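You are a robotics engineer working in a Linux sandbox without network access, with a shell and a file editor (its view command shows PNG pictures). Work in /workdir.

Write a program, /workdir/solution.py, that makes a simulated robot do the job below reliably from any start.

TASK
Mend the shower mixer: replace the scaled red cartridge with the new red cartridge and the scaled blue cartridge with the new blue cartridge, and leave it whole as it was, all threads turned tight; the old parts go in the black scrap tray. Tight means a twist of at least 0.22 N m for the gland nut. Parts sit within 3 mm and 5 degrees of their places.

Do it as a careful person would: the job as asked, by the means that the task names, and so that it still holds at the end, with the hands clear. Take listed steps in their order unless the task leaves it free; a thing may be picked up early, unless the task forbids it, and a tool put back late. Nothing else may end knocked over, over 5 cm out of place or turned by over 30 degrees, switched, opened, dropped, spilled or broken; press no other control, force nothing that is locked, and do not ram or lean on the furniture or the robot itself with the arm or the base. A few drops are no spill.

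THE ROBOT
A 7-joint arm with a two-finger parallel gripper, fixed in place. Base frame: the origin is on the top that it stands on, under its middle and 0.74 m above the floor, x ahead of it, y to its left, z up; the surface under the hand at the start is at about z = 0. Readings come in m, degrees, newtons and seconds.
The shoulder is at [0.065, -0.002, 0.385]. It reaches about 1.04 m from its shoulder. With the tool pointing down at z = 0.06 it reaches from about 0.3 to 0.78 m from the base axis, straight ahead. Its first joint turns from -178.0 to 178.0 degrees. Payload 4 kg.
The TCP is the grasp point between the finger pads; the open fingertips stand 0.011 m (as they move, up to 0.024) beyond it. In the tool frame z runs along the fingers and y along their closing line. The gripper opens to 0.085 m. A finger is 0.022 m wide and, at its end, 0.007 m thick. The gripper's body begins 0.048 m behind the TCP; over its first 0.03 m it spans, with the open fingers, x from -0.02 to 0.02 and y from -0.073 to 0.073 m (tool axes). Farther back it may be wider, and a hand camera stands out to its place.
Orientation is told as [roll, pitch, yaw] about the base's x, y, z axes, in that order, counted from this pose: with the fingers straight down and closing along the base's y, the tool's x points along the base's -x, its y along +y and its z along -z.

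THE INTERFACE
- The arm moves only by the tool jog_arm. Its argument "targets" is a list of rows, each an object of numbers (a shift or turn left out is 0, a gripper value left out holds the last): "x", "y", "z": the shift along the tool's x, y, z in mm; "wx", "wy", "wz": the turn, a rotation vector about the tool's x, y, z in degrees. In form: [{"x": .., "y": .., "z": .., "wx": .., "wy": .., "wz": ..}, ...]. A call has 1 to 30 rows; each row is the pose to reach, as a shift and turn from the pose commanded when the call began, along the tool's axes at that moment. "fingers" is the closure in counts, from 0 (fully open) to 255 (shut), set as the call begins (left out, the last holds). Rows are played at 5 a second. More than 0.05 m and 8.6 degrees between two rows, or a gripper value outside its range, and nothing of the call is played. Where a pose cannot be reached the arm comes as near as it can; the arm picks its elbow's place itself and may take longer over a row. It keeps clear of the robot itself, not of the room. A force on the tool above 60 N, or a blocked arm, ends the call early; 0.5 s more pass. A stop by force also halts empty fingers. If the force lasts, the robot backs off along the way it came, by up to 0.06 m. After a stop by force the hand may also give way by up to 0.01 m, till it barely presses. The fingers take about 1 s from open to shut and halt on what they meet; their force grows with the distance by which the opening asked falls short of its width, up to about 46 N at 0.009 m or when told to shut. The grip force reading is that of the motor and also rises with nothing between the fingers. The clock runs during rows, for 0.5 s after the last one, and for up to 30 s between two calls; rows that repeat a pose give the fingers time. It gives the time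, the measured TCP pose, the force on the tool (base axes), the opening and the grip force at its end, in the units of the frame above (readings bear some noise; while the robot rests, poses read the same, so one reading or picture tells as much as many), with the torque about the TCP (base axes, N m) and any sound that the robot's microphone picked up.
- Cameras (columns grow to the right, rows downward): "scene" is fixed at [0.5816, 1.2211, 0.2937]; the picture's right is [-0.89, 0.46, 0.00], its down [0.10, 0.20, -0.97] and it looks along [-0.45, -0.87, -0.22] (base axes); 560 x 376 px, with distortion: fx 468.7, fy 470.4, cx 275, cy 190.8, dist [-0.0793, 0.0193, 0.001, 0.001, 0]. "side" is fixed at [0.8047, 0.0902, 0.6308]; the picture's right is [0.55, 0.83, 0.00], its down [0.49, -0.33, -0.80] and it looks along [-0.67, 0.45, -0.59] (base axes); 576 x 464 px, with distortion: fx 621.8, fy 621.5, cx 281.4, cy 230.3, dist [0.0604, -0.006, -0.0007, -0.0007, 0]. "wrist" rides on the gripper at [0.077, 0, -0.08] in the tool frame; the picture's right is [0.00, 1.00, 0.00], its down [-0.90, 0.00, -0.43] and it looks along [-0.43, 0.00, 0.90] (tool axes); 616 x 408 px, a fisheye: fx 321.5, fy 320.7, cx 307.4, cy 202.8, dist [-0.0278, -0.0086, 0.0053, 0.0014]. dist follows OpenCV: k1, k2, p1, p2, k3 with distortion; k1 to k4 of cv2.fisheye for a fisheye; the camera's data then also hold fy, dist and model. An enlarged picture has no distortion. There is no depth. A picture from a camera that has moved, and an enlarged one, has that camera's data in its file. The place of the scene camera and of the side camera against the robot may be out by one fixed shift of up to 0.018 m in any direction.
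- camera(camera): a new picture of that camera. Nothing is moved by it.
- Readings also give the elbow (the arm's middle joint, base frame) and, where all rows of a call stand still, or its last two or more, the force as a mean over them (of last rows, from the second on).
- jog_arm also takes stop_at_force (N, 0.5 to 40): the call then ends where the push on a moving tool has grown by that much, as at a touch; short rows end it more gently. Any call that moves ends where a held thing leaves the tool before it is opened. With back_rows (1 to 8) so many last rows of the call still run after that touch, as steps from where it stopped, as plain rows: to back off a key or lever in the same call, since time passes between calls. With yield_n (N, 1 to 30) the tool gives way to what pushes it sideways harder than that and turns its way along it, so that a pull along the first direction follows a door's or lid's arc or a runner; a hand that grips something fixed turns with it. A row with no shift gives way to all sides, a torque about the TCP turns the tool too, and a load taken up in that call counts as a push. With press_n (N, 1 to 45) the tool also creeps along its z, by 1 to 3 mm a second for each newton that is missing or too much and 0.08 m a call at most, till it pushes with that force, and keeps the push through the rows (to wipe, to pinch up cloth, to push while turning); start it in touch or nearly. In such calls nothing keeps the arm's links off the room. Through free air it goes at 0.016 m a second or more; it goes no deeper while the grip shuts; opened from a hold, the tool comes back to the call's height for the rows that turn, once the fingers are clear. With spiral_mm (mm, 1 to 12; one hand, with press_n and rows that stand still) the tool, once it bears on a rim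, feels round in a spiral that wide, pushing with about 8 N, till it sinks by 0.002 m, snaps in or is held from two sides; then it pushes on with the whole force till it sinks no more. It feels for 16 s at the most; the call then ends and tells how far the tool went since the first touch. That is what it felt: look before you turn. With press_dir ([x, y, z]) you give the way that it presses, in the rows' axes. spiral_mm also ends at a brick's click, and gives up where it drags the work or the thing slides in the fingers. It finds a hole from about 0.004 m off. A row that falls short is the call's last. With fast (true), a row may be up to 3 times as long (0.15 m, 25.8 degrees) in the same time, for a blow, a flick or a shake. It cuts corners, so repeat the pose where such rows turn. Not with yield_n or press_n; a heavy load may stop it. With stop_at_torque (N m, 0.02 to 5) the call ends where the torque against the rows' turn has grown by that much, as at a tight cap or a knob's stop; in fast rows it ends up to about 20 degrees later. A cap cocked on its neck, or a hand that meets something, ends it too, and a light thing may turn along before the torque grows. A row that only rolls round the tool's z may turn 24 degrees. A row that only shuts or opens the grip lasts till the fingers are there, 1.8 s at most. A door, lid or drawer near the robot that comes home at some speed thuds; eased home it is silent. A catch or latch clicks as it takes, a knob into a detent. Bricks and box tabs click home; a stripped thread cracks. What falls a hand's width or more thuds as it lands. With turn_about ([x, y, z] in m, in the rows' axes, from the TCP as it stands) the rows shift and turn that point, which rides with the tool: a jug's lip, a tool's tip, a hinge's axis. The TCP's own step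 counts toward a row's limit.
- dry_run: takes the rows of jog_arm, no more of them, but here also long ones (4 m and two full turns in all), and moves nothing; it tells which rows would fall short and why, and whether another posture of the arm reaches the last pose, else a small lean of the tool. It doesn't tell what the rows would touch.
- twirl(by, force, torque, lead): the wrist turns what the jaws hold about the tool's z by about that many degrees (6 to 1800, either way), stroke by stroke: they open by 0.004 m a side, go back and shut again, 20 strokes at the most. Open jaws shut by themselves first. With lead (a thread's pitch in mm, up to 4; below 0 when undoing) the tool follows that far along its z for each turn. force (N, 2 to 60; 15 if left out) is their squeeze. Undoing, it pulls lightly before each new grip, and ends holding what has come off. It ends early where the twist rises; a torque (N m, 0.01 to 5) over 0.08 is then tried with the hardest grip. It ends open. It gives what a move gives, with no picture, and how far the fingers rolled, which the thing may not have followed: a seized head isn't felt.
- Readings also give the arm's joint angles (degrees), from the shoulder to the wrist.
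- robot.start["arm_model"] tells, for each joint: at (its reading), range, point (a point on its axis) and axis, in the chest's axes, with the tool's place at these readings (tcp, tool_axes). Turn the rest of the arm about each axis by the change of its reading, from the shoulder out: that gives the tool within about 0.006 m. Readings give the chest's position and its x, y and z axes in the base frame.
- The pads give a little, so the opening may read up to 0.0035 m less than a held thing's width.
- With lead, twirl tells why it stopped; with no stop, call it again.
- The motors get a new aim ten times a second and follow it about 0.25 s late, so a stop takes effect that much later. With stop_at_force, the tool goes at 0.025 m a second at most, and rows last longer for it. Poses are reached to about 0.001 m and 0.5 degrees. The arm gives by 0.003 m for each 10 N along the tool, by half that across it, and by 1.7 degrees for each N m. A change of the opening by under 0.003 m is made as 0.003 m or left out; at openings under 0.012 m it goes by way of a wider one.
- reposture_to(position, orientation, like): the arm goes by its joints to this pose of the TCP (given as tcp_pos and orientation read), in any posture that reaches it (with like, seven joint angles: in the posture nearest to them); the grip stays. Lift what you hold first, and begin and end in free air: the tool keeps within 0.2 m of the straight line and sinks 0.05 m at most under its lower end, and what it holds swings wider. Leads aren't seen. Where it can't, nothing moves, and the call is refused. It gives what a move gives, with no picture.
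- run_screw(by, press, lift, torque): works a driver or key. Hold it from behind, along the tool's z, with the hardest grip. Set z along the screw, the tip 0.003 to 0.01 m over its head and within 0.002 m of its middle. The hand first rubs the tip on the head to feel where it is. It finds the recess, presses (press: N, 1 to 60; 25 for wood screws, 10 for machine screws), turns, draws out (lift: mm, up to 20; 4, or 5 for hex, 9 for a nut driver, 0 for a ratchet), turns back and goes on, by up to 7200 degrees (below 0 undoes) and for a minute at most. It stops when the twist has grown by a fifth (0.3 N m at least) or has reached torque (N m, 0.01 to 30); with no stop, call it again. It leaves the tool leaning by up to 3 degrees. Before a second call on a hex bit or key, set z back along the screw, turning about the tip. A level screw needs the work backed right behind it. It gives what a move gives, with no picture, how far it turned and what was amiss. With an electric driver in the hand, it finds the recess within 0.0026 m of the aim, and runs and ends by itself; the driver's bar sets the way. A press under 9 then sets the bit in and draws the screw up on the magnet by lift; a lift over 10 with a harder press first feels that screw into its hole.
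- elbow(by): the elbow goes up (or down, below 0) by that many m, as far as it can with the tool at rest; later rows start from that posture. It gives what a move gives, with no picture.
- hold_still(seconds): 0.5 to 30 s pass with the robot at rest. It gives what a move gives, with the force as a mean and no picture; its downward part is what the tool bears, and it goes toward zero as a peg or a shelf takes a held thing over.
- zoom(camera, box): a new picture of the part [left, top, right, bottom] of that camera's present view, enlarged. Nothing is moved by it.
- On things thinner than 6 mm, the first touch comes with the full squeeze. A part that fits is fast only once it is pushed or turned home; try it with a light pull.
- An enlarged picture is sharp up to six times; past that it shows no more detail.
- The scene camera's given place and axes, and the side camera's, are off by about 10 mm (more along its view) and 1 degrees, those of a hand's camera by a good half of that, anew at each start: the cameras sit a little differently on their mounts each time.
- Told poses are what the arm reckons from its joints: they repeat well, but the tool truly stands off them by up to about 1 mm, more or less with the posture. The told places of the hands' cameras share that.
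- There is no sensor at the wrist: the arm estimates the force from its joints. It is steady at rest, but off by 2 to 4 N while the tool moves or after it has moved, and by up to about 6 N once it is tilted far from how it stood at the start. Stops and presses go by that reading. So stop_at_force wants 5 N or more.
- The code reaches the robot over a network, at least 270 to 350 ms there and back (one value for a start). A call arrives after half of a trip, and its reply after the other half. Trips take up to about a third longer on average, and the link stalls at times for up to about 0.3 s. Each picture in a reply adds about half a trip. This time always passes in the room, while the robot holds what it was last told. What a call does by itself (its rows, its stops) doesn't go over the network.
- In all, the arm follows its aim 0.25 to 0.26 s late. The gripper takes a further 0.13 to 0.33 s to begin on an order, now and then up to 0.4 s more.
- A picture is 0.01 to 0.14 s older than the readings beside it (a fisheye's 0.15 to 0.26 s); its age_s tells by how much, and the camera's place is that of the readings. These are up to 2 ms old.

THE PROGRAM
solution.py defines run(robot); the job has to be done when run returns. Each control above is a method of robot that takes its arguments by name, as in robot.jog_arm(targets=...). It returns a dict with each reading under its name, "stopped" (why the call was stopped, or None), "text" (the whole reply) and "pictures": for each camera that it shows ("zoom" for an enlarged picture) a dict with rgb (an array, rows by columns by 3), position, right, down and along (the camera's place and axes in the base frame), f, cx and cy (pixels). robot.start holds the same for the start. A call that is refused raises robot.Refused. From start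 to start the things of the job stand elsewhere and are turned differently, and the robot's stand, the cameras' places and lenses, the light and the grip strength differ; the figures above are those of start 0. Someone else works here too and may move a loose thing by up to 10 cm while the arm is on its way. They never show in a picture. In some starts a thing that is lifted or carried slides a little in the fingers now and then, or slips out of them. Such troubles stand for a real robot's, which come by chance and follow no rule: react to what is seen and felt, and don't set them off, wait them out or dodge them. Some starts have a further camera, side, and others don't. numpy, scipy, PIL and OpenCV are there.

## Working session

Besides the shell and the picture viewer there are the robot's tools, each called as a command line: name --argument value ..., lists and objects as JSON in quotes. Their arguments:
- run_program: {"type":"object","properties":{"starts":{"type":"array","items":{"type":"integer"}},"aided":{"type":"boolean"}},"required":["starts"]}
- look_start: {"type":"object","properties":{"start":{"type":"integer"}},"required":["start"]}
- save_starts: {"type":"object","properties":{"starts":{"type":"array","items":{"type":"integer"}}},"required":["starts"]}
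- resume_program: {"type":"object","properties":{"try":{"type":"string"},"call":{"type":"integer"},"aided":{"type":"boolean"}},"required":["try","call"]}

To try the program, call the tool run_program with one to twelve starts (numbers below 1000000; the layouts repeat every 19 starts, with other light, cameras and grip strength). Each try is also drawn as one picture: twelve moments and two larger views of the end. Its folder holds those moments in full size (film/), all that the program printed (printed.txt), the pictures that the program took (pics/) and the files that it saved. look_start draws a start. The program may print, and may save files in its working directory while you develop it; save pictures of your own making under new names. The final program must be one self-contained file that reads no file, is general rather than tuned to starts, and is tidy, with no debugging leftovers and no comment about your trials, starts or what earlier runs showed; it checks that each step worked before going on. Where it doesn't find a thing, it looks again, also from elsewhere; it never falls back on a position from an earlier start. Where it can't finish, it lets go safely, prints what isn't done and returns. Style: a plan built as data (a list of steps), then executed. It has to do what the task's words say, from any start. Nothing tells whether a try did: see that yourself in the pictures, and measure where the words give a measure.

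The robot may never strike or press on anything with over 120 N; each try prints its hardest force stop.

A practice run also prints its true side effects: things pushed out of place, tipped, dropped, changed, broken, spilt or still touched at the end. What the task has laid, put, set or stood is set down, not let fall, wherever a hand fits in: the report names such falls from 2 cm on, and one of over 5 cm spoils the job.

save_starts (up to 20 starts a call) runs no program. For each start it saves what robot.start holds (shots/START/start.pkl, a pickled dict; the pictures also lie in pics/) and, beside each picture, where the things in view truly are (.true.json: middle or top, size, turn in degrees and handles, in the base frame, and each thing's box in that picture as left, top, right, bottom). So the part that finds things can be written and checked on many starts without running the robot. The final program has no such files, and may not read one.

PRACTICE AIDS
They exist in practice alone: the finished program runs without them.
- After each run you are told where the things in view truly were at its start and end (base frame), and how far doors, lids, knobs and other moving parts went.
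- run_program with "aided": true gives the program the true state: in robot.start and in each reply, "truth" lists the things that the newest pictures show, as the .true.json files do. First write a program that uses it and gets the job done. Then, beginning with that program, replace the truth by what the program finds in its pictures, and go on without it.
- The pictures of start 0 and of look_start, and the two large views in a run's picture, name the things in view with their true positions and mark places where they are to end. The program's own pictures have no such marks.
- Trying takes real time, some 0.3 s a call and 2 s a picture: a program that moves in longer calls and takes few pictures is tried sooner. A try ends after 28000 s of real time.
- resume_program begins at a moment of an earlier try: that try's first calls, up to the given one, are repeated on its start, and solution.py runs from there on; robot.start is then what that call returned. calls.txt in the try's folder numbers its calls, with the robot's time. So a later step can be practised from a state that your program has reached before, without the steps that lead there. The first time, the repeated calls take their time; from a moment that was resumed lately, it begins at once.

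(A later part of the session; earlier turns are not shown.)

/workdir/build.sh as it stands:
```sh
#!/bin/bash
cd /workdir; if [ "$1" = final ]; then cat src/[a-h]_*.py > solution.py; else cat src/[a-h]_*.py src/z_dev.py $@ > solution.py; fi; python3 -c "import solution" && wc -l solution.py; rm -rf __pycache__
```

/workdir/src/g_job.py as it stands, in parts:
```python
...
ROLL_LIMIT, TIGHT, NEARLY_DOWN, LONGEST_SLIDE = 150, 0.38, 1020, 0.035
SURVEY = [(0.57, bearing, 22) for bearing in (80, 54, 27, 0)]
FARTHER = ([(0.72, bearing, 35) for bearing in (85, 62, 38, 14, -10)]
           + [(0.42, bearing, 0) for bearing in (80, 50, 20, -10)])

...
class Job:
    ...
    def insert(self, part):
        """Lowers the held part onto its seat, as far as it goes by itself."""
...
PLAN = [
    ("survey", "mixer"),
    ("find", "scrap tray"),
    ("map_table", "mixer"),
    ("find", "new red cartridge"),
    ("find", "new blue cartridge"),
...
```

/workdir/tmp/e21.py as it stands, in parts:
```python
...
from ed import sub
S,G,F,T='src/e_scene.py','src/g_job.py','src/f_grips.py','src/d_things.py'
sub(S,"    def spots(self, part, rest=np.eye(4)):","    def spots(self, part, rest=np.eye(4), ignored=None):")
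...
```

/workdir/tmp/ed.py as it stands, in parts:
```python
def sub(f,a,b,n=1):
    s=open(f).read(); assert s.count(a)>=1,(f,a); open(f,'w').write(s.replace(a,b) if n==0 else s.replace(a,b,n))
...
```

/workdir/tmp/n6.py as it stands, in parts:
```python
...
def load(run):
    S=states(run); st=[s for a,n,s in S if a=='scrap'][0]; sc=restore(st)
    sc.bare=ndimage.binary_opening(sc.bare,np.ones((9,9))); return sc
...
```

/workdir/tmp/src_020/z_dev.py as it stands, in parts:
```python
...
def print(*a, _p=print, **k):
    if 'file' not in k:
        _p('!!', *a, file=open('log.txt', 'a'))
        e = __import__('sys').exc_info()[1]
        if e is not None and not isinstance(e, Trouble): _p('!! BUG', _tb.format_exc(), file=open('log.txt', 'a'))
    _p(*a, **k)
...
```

```bash
cd /workdir; cat src/c_vision.py; ls runs/020_start634
```

```text
# ---------------------------------------------------------------- shapes and pictures

PLAIN, RED, BLUE, BRASS, DARK = range(5)


def polygon(corners, size=1.0, start=0.0):
    angles = np.radians(start + np.arange(corners) * 360 / corners)
    return size * np.c_[np.cos(angles), np.sin(angles)]


def rectangle(length, width, corner=0.0):
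    centres = np.array([[1, 1], [-1, 1], [-1, -1], [1, -1]]) * (np.array([length, width]) / 2 - corner)
    arcs = [polygon(12, corner, 90 * k)[:4 if corner else 1] + centre for k, centre in enumerate(centres)]
    return np.vstack(arcs)


CIRCLE = polygon(32)


def level(outline, z):
    return np.c_[outline, np.full(len(outline), z)]


class Solid:
    """A convex body through a stack of outlines, with sample points along its edges."""

    def __init__(self, levels, paint=PLAIN, pose=np.eye(4), spacing=0.002, rims=None):
        rings = apply(pose, np.array(levels))
        ahead = np.roll(rings, -1, axis=1)
        count, flat = rings.shape[1], len(rings) == 1
        top = np.broadcast_to(pose[:3, 2], (1, count, 3))
        sides = unit(np.cross(ahead[:-1] - rings[:-1], rings[1:] - rings[:-1]))
        faces = np.concatenate([top if flat else -top, sides, top])
        self.paint, self.corners = paint, rings.reshape(-1, 3)
        normals = np.vstack([faces[0, :1], sides.reshape(-1, 3), faces[-1, :1]])
        self.planes = None if flat else np.c_[normals, -(self.corners @ normals.T).max(axis=0)]
        edges = []
        for j, k in np.ndindex(len(rings), count):
            if rims is None or j in rims:
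                outward = np.cross(ahead[j, k] - rings[j, k], top[0, 0]) if flat else faces[j, k] + faces[j + 1, k]
                edges.append((rings[j, k], ahead[j, k], faces[j, k], faces[j + 1, k], outward, 0))
            if j + 1 < len(rings):
                one, other = sides[j, k - 1], sides[j, k]
                edges.append((rings[j, k], rings[j + 1, k], one, other, one + other, count > 8))
        samples = []
        for a, b, one, other, outward, smooth in edges:
            pieces = max(1, round(np.linalg.norm(b - a) / spacing))
            samples += [np.r_[a + (b - a) * (i + 0.5) / pieces, unit(b - a), one, other, unit(outward),
                              smooth, paint, flat] for i in range(pieces)]
        self.samples = np.array(samples)

    def moved(self, pose):
        other = copy.copy(self)
        other.corners = apply(pose, self.corners)
        other.samples = self.samples.copy()
        other.samples[:, :15] = (self.samples[:, :15].reshape(-1, 3) @ pose[:3, :3].T).reshape(-1, 15)
        other.samples[:, :3] += pose[:3, 3]
        other.planes = None if self.planes is None else self.planes @ inverse(pose)
        return other

    def hides(self, points, eye):
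        near = points @ self.planes[:, :3].T + self.planes[:, 3] + 0.0003
        far = self.planes[:, :3] @ eye + self.planes[:, 3] + 0.0003
        crossing = near / np.where(near == far, 1e-12, near - far)
        enter = np.where(near > 0, crossing, 0).max(axis=1)
        leave = np.where(far > 0, crossing, 1).min(axis=1)
        return (enter < leave) & ~((near > 0) & (far > 0)).any(axis=1)


def lathe(profile, paint=PLAIN, pose=np.eye(4), **options):
    """A round solid from (radius, height) pairs; one pair alone makes a flat spot."""
    return Solid([level(CIRCLE * r, z) for r, z in profile], paint, pose, **options)


def prism(outline, bottom, top, paint=PLAIN, **options):
    return Solid([level(outline, bottom), level(outline, top)], paint, **options)


class Shape:
    def __init__(self, *solids):
        self.pieces = solids
        self.solids = [solid for solid in solids if solid.planes is not None]
        self.samples = np.vstack([solid.samples for solid in solids])
        self.corners = np.vstack([solid.corners for solid in self.solids])

    def hides(self, pose, points, eye):
        """Which of the points this shape, at this pose, hides from the eye."""
        points, eye = apply(inverse(pose), points), apply(inverse(pose), eye)
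        hidden = np.zeros(len(points), bool)
        rays = unit(points - eye)
        for solid in self.solids:
            middle = solid.corners.mean(axis=0)
            size = np.linalg.norm(solid.corners - middle, axis=1).max()
            close = ~hidden & (np.linalg.norm(np.cross(rays, middle - eye), axis=1) < size)
            if close.any():
                hidden[close] = solid.hides(points[close], eye)
        return hidden


def finger_hulls(gap):
    """Convex point sets, in the tool frame, that wrap the fingers and their links."""
    tip, pad = finger_reach(gap), gap / 2
    parts = [[(0.0118, pad - 0.0004, tip + 0.001), (0.0118, pad + 0.008, tip + 0.001),
              (0.0118, pad + 0.0145, tip - 0.018), (0.0118, pad - 0.0004, tip - 0.05),
              (0.0118, pad + 0.018, tip - 0.05)],
             [(0.02, pad + 0.001, tip - 0.039), (0.02, pad + 0.03, tip - 0.038), (0.02, pad + 0.032, tip - 0.05),
              (0.02, 0.005, -0.075), (0.02, 0.074, -0.075)]]
    return [np.array([(x * front, y * side, z) for x, y, z in part for front in (-1, 1)])
            for part in parts for side in (-1, 1)]


class Mount:
    """How the wrist camera truly sits, against the place that the robot tells."""

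    def __init__(self):
        self.error = np.eye(4)


class View:
    """A wrist picture with its camera, its colour layers and the part of it that the hand leaves clear."""

    def __init__(self, picture, hand, gap, mount):
        self.hand, self.gap, self.mount = hand, gap, mount
        self.told = shift(*picture["position"])
        self.told[:3, :3] = Rotation.from_matrix(
            np.column_stack([picture[axis] for axis in ("right", "down", "along")])).as_matrix()
        self.focal = np.array([picture["f"], picture.get("fy", picture["f"])])
        self.centre = np.array([picture["cx"], picture["cy"]])
        self.lens = np.array(picture["dist"], float) if picture.get("model") == "fisheye" else None
        rgb = cv2.GaussianBlur(picture["rgb"].astype(np.float32), (0, 0), 0.6)
        r, g, b = np.moveaxis(rgb, 2, 0)
        self.rgb = rgb
        self.tints = np.dstack([np.minimum(r - g, r - 2 * g + b) / (r + 20), np.minimum(b - g, b - r) / (b + 20),
                                (np.minimum(r, g) - b) / (g + 20), -np.log(rgb.max(axis=2) + 10)])
        self.grain = float(np.median(np.linalg.norm(rgb[:, 2:] - rgb[:, :-2], axis=2)))
        self.mask_hand()

    def cover(self, bodies):
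        """The pixels that convex sets of points cover."""
        mask = np.zeros(self.rgb.shape[:2], np.uint8)
        for points in bodies:
            cv2.fillConvexPoly(mask, cv2.convexHull(self.project(points).round().astype(np.int32)), 1)
        return mask > 0

    def mask_hand(self):
        ahead = self.rays(np.dstack(np.indices(self.rgb.shape[:2])[::-1])) @ self.pose[:3, 2] > 0.5
        fingers = self.cover(apply(self.hand, between(hull)) for hull in finger_hulls(self.gap))
        self.clear = ndimage.binary_erosion(ahead & ~fingers, iterations=2)

    @property
    def pose(self):
        return self.told @ self.mount.error

    @property
    def eye(self):
        return self.pose[:3, 3]

    def bent(self, theta):
        return theta * np.polyval(np.r_[self.lens[::-1], 1.0], theta ** 2)

    def project(self, points):
        local = apply(inverse(self.pose), points)
        side = np.maximum(np.linalg.norm(local[..., :2], axis=-1), 1e-9)
        theta = np.minimum(np.arctan2(side, local[..., 2]), 1.4)
        out = np.tan(theta) if self.lens is None else self.bent(theta)
        return local[..., :2] * (out / side)[..., None] * self.focal + self.centre

    def rays(self, pixels):
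        flat = (np.asarray(pixels, float) - self.centre) / self.focal
        out = np.maximum(np.linalg.norm(flat, axis=-1), 1e-9)
        table = np.linspace(0, 1.4, 300)
        theta = np.arctan(out) if self.lens is None else np.interp(out, self.bent(table), table)
        local = np.concatenate([flat * (np.sin(theta) / out)[..., None], np.cos(theta)[..., None]], axis=-1)
        return local @ self.pose[:3, :3].T

    def ground(self, pixels, z):
        """Where the rays through these pixels come down to a height."""
        rays = self.rays(pixels)
        return self.eye + rays * ((z - self.eye[2]) / np.minimum(rays[..., 2:], -0.05))

    def shows(self, pixels):
        height, width = self.clear.shape
        pixels = np.round(pixels).astype(int)
        return self.clear[np.clip(pixels[..., 1], 0, height - 1), np.clip(pixels[..., 0], 0, width - 1)]

    def blobs(self, mask):
        """The pixels of each patch of a mask."""
        _, labels, stats, _ = cv2.connectedComponentsWithStats((mask & self.clear).astype(np.uint8))
        return [np.argwhere(labels == label)[:, ::-1] for label in np.flatnonzero(stats[:, 4] >= 8) if label]

    @staticmethod
    def sample(layer, pixels):
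        grid = pixels.astype(np.float32).reshape(len(pixels), -1, 2)
        values = cv2.remap(layer, grid, None, cv2.INTER_LINEAR, borderMode=cv2.BORDER_REPLICATE)
        return values.reshape(pixels.shape[:-1] + layer.shape[2:])

    def contrast(self, pixels, normals, paints, width):
        """For edges by places: the step in colour across each, and how well it suits the paint inside.

        Metal mirrors whatever is round it, so any colour suits it."""
        across = width * normals[:, None]
        inner, outer = self.sample(self.rgb, pixels - across), self.sample(self.rgb, pixels + across)
        step = np.linalg.norm(inner - outer, axis=-1)
        suits = np.clip((step - 1.5 * self.grain) / (0.015 * (inner + outer).sum(axis=-1) + 4), 0, 1)
        layer = np.maximum(paints - 1, 0)[:, None, None]
        inner, outer = (np.take_along_axis(self.sample(self.tints, pixels + side * 1.3 * across), layer, 2)[..., 0]
                        for side in (-1, 1))
        coloured = np.clip((inner - outer) / 0.12, 0, 1) * np.clip((inner - 0.03) / 0.09, 0, 1)
        gates = [1.0, coloured, coloured, 1.0, np.clip((inner - outer) / 0.25, 0, 1)]
        return step, suits * np.choose(paints[:, None], gates) * self.shows(pixels)


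class Outline:
    """The edges of a shape at a pose that a view can show, and how they move with the pose."""

    def __init__(self, view, shape, pose, frame, others=()):
        samples = shape.samples
        sight = apply(inverse(pose), view.eye) - samples[:, :3]
        one, other = ((sight * samples[:, k:k + 3]).sum(axis=1) > 0 for k in (6, 9))
        border = (one != other) | ((samples[:, 17] > 0) & one)
        keep = border | (one & (samples[:, 15] == 0) & ~np.isin(samples[:, 16], (RED, BLUE, DARK)))
        keep[keep] = view.shows(view.project(apply(pose, samples[keep, :3])))
        for body, place in [(shape, pose)] + [(thing.shape, thing.pose) for thing in others]:
            keep[keep] = ~body.hides(place, apply(pose, samples[keep, :3]), view.eye)
        samples = samples[keep]
        points = apply(pose, samples[:, :3])
        self.view, self.paints = view, samples[:, 16].astype(int)
        self.pixels = view.project(points)
        slopes = np.stack([view.project(points + 1e-4 * axis) - self.pixels for axis in np.eye(3)], axis=2) / 1e-4
        along, outward = (np.einsum("nij,nj->ni", slopes, samples[:, k:k + 3] @ pose[:3, :3].T) for k in (3, 12))
        self.normals = unit(along[:, ::-1] * [1, -1])
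        self.normals *= np.where((self.normals * outward).sum(axis=1) < 0, -1, 1)[:, None]
        swings = np.radians(np.cross(frame[:3, :3].T[None], (points - frame[:3, 3])[:, None])).transpose(0, 2, 1)
        self.motion = np.concatenate([slopes @ frame[:3, :3], slopes @ swings], axis=2)

    def __len__(self):
        return len(self.pixels)

    def scan(self, steps, width):
        """For each small change of the pose, how well some of the edges then lie on the picture's."""
        some = np.linspace(0, len(self) - 1, min(len(self), 150)).astype(int)
        pixels = self.pixels[some, None] + np.einsum("nij,mj->nmi", self.motion[some], steps)
        return self.view.contrast(pixels, self.normals[some], self.paints[some], width)[1].mean(axis=0)

    def match(self, reach):
        """For each edge: how far out the picture's edge lies, and how clear it is."""
        offsets = np.arange(-reach - 0.5, reach + 0.6, 0.5)
        pixels = self.pixels[:, None] + offsets[:, None] * self.normals[:, None]
        step, suits = self.view.contrast(pixels, self.normals, self.paints, 1.0)
        before, here, after = step[:, :-2], step[:, 1:-1], step[:, 2:]
        suits = suits[:, 1:-1] * ((here >= before) & (here > after))
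        best = (suits * here ** 0.3 / (1 + (offsets[1:-1] / reach) ** 2)).argmax(axis=1)
        before, here, after, suits = (a[np.arange(len(self)), best] for a in (before, here, after, suits))
        fraction = np.clip((after - before) / np.maximum(2 * here - before - after, 1e-6) / 4, -0.25, 0.25)
        return offsets[best + 1] + fraction, suits


class Fit:
    """The pose near a guess that lays a shape's edges on those in the views.

    The pose may change along and about the frame's axes by about the spread (m and degrees).
    score is the share of the edges that are found; weight grows with each view that bears the pose out.
    paint grows with the red and blue edges that are found, and falls with those that are missing."""

    def __init__(self, shape, pose, frame, spread, views, others=(), reaches=(5, 3, 2, 2)):
        self.pose, self.certainty = pose, np.zeros((6, 6))
        self.score = self.weight = self.paint = self.count = 0
        prior = np.diag(1 / np.maximum(spread, 1e-7) ** 2)
        change = np.zeros(6)
        for reach in reaches:
            outlines = [Outline(view, shape, self.pose, frame, others) for view in views]
            outlines = [outline for outline in outlines if len(outline) >= 10]
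            if not outlines:
                return
            misses, suits = np.hstack([outline.match(reach) for outline in outlines])
            slopes = np.vstack([np.einsum("ni,nij->nj", o.normals, o.motion) for o in outlines])
            step = np.zeros(6)
            for softness in (0.6, 0.35, 0.25, 0.25):
                weights = suits / (1 + ((misses - slopes @ step) / (softness * reach)) ** 2) ** 2
                self.certainty = slopes.T * weights @ slopes
                step = np.linalg.solve(self.certainty + prior, slopes.T @ (weights * misses) - prior @ change)
            change += step
            self.pose = frame @ twist(change) @ inverse(frame) @ pose
        found = suits * np.exp(-(misses - slopes @ step) ** 2 / 2)
        shares = np.split(found, np.cumsum([len(outline) for outline in outlines[:-1]], dtype=int))
        self.score, self.count = float(found.mean()), len(found)
        self.weight = sum(max(share.mean() - 0.3, -0.1) * min(1, len(share) / 100) ** 0.5 for share in shares)
        self.paint = (found - 0.1)[np.isin(np.hstack([outline.paints for outline in outlines]), (RED, BLUE))].sum()

    @property
    def good(self):
        """Enough for a thing that was expected there."""
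        return self.score > 0.44 and self.count >= 30

    @property
    def sure(self):
        return self.score > 0.57 and self.count >= 30


def search(shape, guesses, span, view, others=(), keep=3, plane=np.eye(4)):
    """Slides each guessed pose by up to span along a plane's x and y, and gives the likeliest places."""
    found = []
    for pose in guesses:
        outline = Outline(view, shape, pose, plane, others)
        if len(outline) < 10:
            continue
        pixel = 1 / np.linalg.norm(outline.motion[:, :, :2], axis=1).max(axis=1).mean()
        width = max(1.2, span / pixel / 14)
        count = int(span / (1.3 * width * pixel)) + 1
        line = np.arange(-count, count + 1) * 1.3 * width * pixel
        steps = np.array([(x, y, 0, 0, 0, 0) for x in line for y in line])
        scores = outline.scan(steps, width)
        found.append((scores.max(), shift(*plane[:3, :3] @ steps[scores.argmax(), :3]) @ pose))
    return [pose for _, pose in sorted(found, key=lambda pair: -pair[0])[:keep]]


calls.txt
film
film.png
log.txt
looks.pkl
pics
printed.txt
rec.pkl
solution.py
states.pkl.gz
```

```bash
cd /workdir; (timeout 550 python3 -u mock.py q 0 0 1 2 3 4 5 6 7 8 9 > tmp/m1.txt 2>&1 &); timeout 550 python3 -u mock.py q 0 10 11 12 13 14 15 16 17 18 > tmp/m2.txt 2>&1; sleep 20; cat tmp/m1.txt tmp/m2.txt | cut -c1-170; awk 'length>120{print FILENAME": "FNR}' src/[a-h]_*.py
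```

```text
The mixer is mended.
0 t 768 calls 259 pics 55 cpu 12 worst [np.float64(0.009), 9, 150] []
The mixer is mended.
1 t 764 calls 259 pics 55 cpu 10 worst [np.float64(0.009), 9, 150] []
The mixer is mended.
2 t 763 calls 259 pics 57 cpu 11 worst [np.float64(0.037), 9, 151] []
     down new blue cartridge [217.9 217.5  17.3] yaw -0.0 tilt 99.5 lean 0
The mixer is mended.
3 t 839 calls 279 pics 61 cpu 20 worst [np.float64(0.02), 9, 154] []
The mixer is mended.
4 t 764 calls 259 pics 55 cpu 9 worst [np.float64(0.034), 9, 150] []
The mixer is mended.
5 t 771 calls 259 pics 57 cpu 14 worst [np.float64(0.01), 9, 153] []
The mixer is mended.
6 t 767 calls 260 pics 55 cpu 10 worst [np.float64(0.013), 9, 150] []
The mixer is mended.
7 t 769 calls 260 pics 55 cpu 10 worst [np.float64(0.027), 9, 152] []
The mixer is mended.
8 t 770 calls 259 pics 55 cpu 9 worst [np.float64(0.029), 9, 154] []
The mixer is mended.
9 t 762 calls 259 pics 55 cpu 10 worst [np.float64(0.01), 9, 150] []
The mixer is mended.
10 t 766 calls 259 pics 55 cpu 12 worst [np.float64(0.04), 9, 150] []
The mixer is mended.
11 t 768 calls 260 pics 55 cpu 10 worst [np.float64(0.02), 9, 150] []
The mixer is mended.
12 t 774 calls 260 pics 56 cpu 12 worst [np.float64(0.007), 9, 150] []
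The mixer is mended.
13 t 766 calls 259 pics 55 cpu 10 worst [np.float64(0.021), 9, 151] []
The mixer is mended.
14 t 771 calls 259 pics 55 cpu 12 worst [np.float64(0.007), 9, 154] []
The mixer is mended.
15 t 766 calls 259 pics 56 cpu 10 worst [np.float64(0.018), 9, 152] []
The mixer is mended.
16 t 765 calls 259 pics 55 cpu 10 worst [np.float64(0.042), 9, 150] []
The mixer is mended.
17 t 768 calls 259 pics 56 cpu 10 worst [np.float64(0.018), 9, 151] []
The mixer is mended.
18 t 765 calls 259 pics 55 cpu 10 worst [np.float64(0.007), 9, 150] []
```

```bash
cd /workdir; cat > src/y_cut.py <<'E'

del PLAN[7:]
E
./build.sh src/y_cut.py
```

```text
2012 solution.py
```

run_program --starts '[634,638]' --aided true

```text
start 634: the program ran to its end; ended at 118 s after 51 calls; force stops 0; side effects: none; picture: runs/021_start634/film.png
truly, at the start (base frame, m): shower mixer body middle [0.339, 0.412, 0.03], turned 75.0 degrees; new red cartridge middle [0.346, 0.109, 0.043], turned 165.0 degrees; new blue cartridge middle [0.289, 0.174, 0.043], turned -67.0 degrees; cover plate middle [0.339, 0.412, 0.076], turned 75.0 degrees; gland nut middle [0.326, 0.364, 0.06], turned 75.0 degrees; red topped handle middle [0.326, 0.364, 0.101], turned 75.0 degrees; gland nut middle [0.352, 0.461, 0.06], turned 75.0 degrees; blue topped handle middle [0.352, 0.461, 0.101], turned 75.0 degrees; black scrap tray top [0.282, 0.661, 0.004], turned 71.0 degrees; mixer leaflet middle [-0.059, 0.445, 0.133], turned 107.0 degrees
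truly, at the end (base frame, m): shower mixer body middle [0.339, 0.412, 0.03], turned 75.0 degrees; new red cartridge middle [0.346, 0.109, 0.043], turned 165.0 degrees; new blue cartridge middle [0.289, 0.174, 0.043], turned -67.0 degrees; cover plate middle [0.339, 0.412, 0.076], turned 75.0 degrees; gland nut middle [0.326, 0.364, 0.06], turned 75.0 degrees; red topped handle middle [0.388, 0.593, 0.018], turned 90.0 degrees; gland nut middle [0.352, 0.461, 0.06], turned 75.0 degrees; blue topped handle middle [0.133, 0.608, 0.018], turned 105.0 degrees; scaled red cartridge middle [0.326, 0.364, 0.075], turned 75.0 degrees; scaled blue cartridge middle [0.352, 0.461, 0.075], turned 75.0 degrees; black scrap tray top [0.282, 0.661, 0.004], turned 71.0 degrees; mixer leaflet middle [-0.059, 0.445, 0.133], turned 107.0 degrees; scrap tray middle [0.282, 0.661, 0.014], turned 71.0 degrees
survey mixer: stopped in row 1: the arm was blocked (arm near the robot's body); the commanded pose is now the measured one
survey mixer: stopped in row 8: the arm was blocked (arm near the robot's body); the commanded pose is now the measured one
The mixer is mended.

start 638: the program ran to its end; ended at 122 s after 45 calls; force stops 0; side effects: none; picture: runs/021_start638/film.png
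truly, at the start (base frame, m): shower mixer body middle [0.162, 0.54, 0.03], turned 87.0 degrees; new red cartridge middle [0.405, 0.179, 0.043], turned 115.0 degrees; new blue cartridge middle [0.422, 0.338, 0.043], turned -118.0 degrees; cover plate middle [0.162, 0.54, 0.076], turned 87.0 degrees; gland nut middle [0.16, 0.49, 0.06], turned 87.0 degrees; red topped handle middle [0.16, 0.49, 0.101], turned 87.0 degrees; gland nut middle [0.164, 0.59, 0.06], turned 87.0 degrees; blue topped handle middle [0.164, 0.59, 0.101], turned 87.0 degrees; black scrap tray top [0.232, 0.763, 0.004], turned 67.0 degrees; mixer leaflet middle [-0.073, 0.55, 0.133], turned 75.0 degrees; iron heat dial middle [-0.535, 0.309, 0.199], turned to 0.0 degrees (shut 0.0, open 270.0); iron middle [-0.52, 0.309, 0.196], turned -180.0 degrees
truly, at the end (base frame, m): shower mixer body middle [0.162, 0.54, 0.03], turned 87.0 degrees; new red cartridge middle [0.405, 0.179, 0.043], turned 115.0 degrees; new blue cartridge middle [0.422, 0.338, 0.043], turned -118.0 degrees; cover plate middle [0.162, 0.54, 0.076], turned 87.0 degrees; gland nut middle [0.16, 0.49, 0.06], turned 87.0 degrees; red topped handle middle [0.417, 0.503, 0.018], turned 60.0 degrees; gland nut middle [0.164, 0.59, 0.06], turned 87.0 degrees; blue topped handle middle [0.388, 0.592, 0.018], turned 75.0 degrees; scaled red cartridge middle [0.16, 0.49, 0.075], turned 87.0 degrees; scaled blue cartridge middle [0.164, 0.59, 0.075], turned 87.0 degrees; black scrap tray top [0.232, 0.763, 0.004], turned 67.0 degrees; cartridge board middle [0.297, 0.234, 0.01], turned 94.0 degrees
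truly, parts that move: iron heat dial turns from 0 (shut) to 270 (open) degrees: 0 at the start, 0 to 0 on the way, 0 at the end
The mixer is mended.
```

```bash
cd /workdir; head -12 runs/021_start634/log.txt | cut -c1-200; grep -c look runs/021_start638/log.txt; python3 - <<'E'
import pickle
with open('runs/021_start634/rec.pkl','rb') as h:
    for k in range(12):
        n,kw,r,t=pickle.load(h)
        print(n,r.get('tcp_pos'),r.get('joint angles'),r.get('elbow'),r.get('stopped'), len(kw.get('targets',[])))
E
```

```text
== survey mixer #0 t0.0 real0
  STOP stopped in row 1: the arm was blocked (arm near the robot's body); the commanded pose is now the measured one
!! survey mixer: stopped in row 1: the arm was blocked (arm near the robot's body); the commanded pose is now the measured one
  feel #2 [40.6, 457.8, 338.6] -> False p[40.5, 457.8, 338.6] roll88 lean0.0 F[0.6, 0.1, 0.3] Tz0.1 gap0.0852
  STOP stopped in row 8: the arm was blocked (arm near the robot's body); the commanded pose is now the measured one
!! survey mixer: stopped in row 8: the arm was blocked (arm near the robot's body); the commanded pose is now the measured one
  feel #6 [147.0, 553.3, 362.6] -> False p[146.2, 553.6, 362.1] roll11 lean18.9 F[0.6, -0.2, -0.9] Tz0.18 gap0.0852
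  look #10 t12.9 p[159.0, 561.0, 360.0] roll-0 lean22
  look #12 t16.0 p[395.0, 461.0, 360.0] roll0 lean22
  look #14 t19.1 p[567.0, 259.0, 360.0] roll-0 lean22
  look #16 t22.1 p[630.0, -0.0, 360.0] roll-0 lean22
    discover #16 mixer: s0.73 w0.43 n540 [344.4, 410.6, -0.1] y73.7 t0.0  err [5.4, -1.4, -0.1] cpu1
13
start [0.0406, 0.4578, 0.3386] [87.2, 24.0, -7.5, 89.0, 3.3, 67.2, 84.7] [0.074, 0.17, 0.77] None 0
jog_arm [0.0405, 0.4578, 0.3386] [87.1, 24.0, -7.6, 89.0, 3.3, 67.2, 84.6] [0.074, 0.17, 0.77] stopped in row 1: the arm was blocked (arm near the robot's body); the commanded pose is now the measured one 2
hold_still [0.0405, 0.4578, 0.3386] [87.1, 24.0, -7.6, 89.0, 3.3, 67.2, 84.7] [0.074, 0.17, 0.77] None 0
jog_arm [0.0736, 0.488, 0.3382] [84.2, 27.7, -6.4, 82.9, 3.1, 69.5, 85.1] [0.0849, 0.1941, 0.7581] None 3
jog_arm [0.0737, 0.4878, 0.3811] [83.9, 25.9, -7.0, 77.8, 3.2, 76.4, 85.1] [0.0851, 0.181, 0.7639] None 2
jog_arm [0.1463, 0.5537, 0.3624] [86.6, 23.4, 8.4, 88.4, -5.4, 49.6, 15.5] [0.0749, 0.167, 0.7709] stopped in row 8: the arm was blocked (arm near the robot's body); the commanded pose is now the measured one 10
hold_still [0.1462, 0.5536, 0.3621] [86.6, 23.4, 8.4, 88.4, -5.4, 49.6, 15.6] [0.0749, 0.1677, 0.7708] None 0
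jog_arm [0.1917, 0.5754, 0.3616] [82.6, 27.4, 9.2, 82.1, -6.3, 52.2, 16.1] [0.09, 0.1919, 0.7582] None 3
jog_arm [0.1912, 0.575, 0.3799] [82.7, 26.5, 9.2, 80.1, -5.9, 55.0, 15.7] [0.0891, 0.1861, 0.7609] None 1
jog_arm [0.1586, 0.5609, 0.3598] [86.9, 23.2, 10.3, 90.3, -6.7, 45.2, 5.5] [0.0751, 0.166, 0.771] None 4
camera None None None None 0
jog_arm [0.3952, 0.4614, 0.3595] [64.8, 23.3, 16.0, 90.8, -10.5, 45.0, 8.9] [0.1371, 0.15, 0.7713] None 9
```

```bash
cd /workdir; python3 - <<'E'
import sys; sys.path.insert(0,'tmp')
from ed import sub
G='src/g_job.py'
sub(G,"for bearing in (80, 54, 27, 0)]","for bearing in (76, 51, 26, 0)]")
sub(G,"for bearing in (80, 50, 20, -10)])","for bearing in (74, 46, 18, -10)])")
E
./build.sh; tail -5 solution.py; timeout 200 python3 -u mock.py q 0 0 5 12 | cut -c1-150
```

```text
2010 solution.py
def run(robot):
    _S.clear(); _S['r'] = _Rec(robot)
    try: _run(_S['r'])
    except Exception: _P(_tb.format_exc()); raise
    _P('END', _S['r'].t, round(_time.time() - _S['r']._t))
The mixer is mended.
0 t 767 calls 259 pics 55 cpu 10 worst [np.float64(0.01), 9, 150] []
The mixer is mended.
5 t 770 calls 259 pics 57 cpu 12 worst [np.float64(0.01), 9, 153] []
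The mixer is mended.
12 t 774 calls 260 pics 56 cpu 9 worst [np.float64(0.007), 9, 150] []
```

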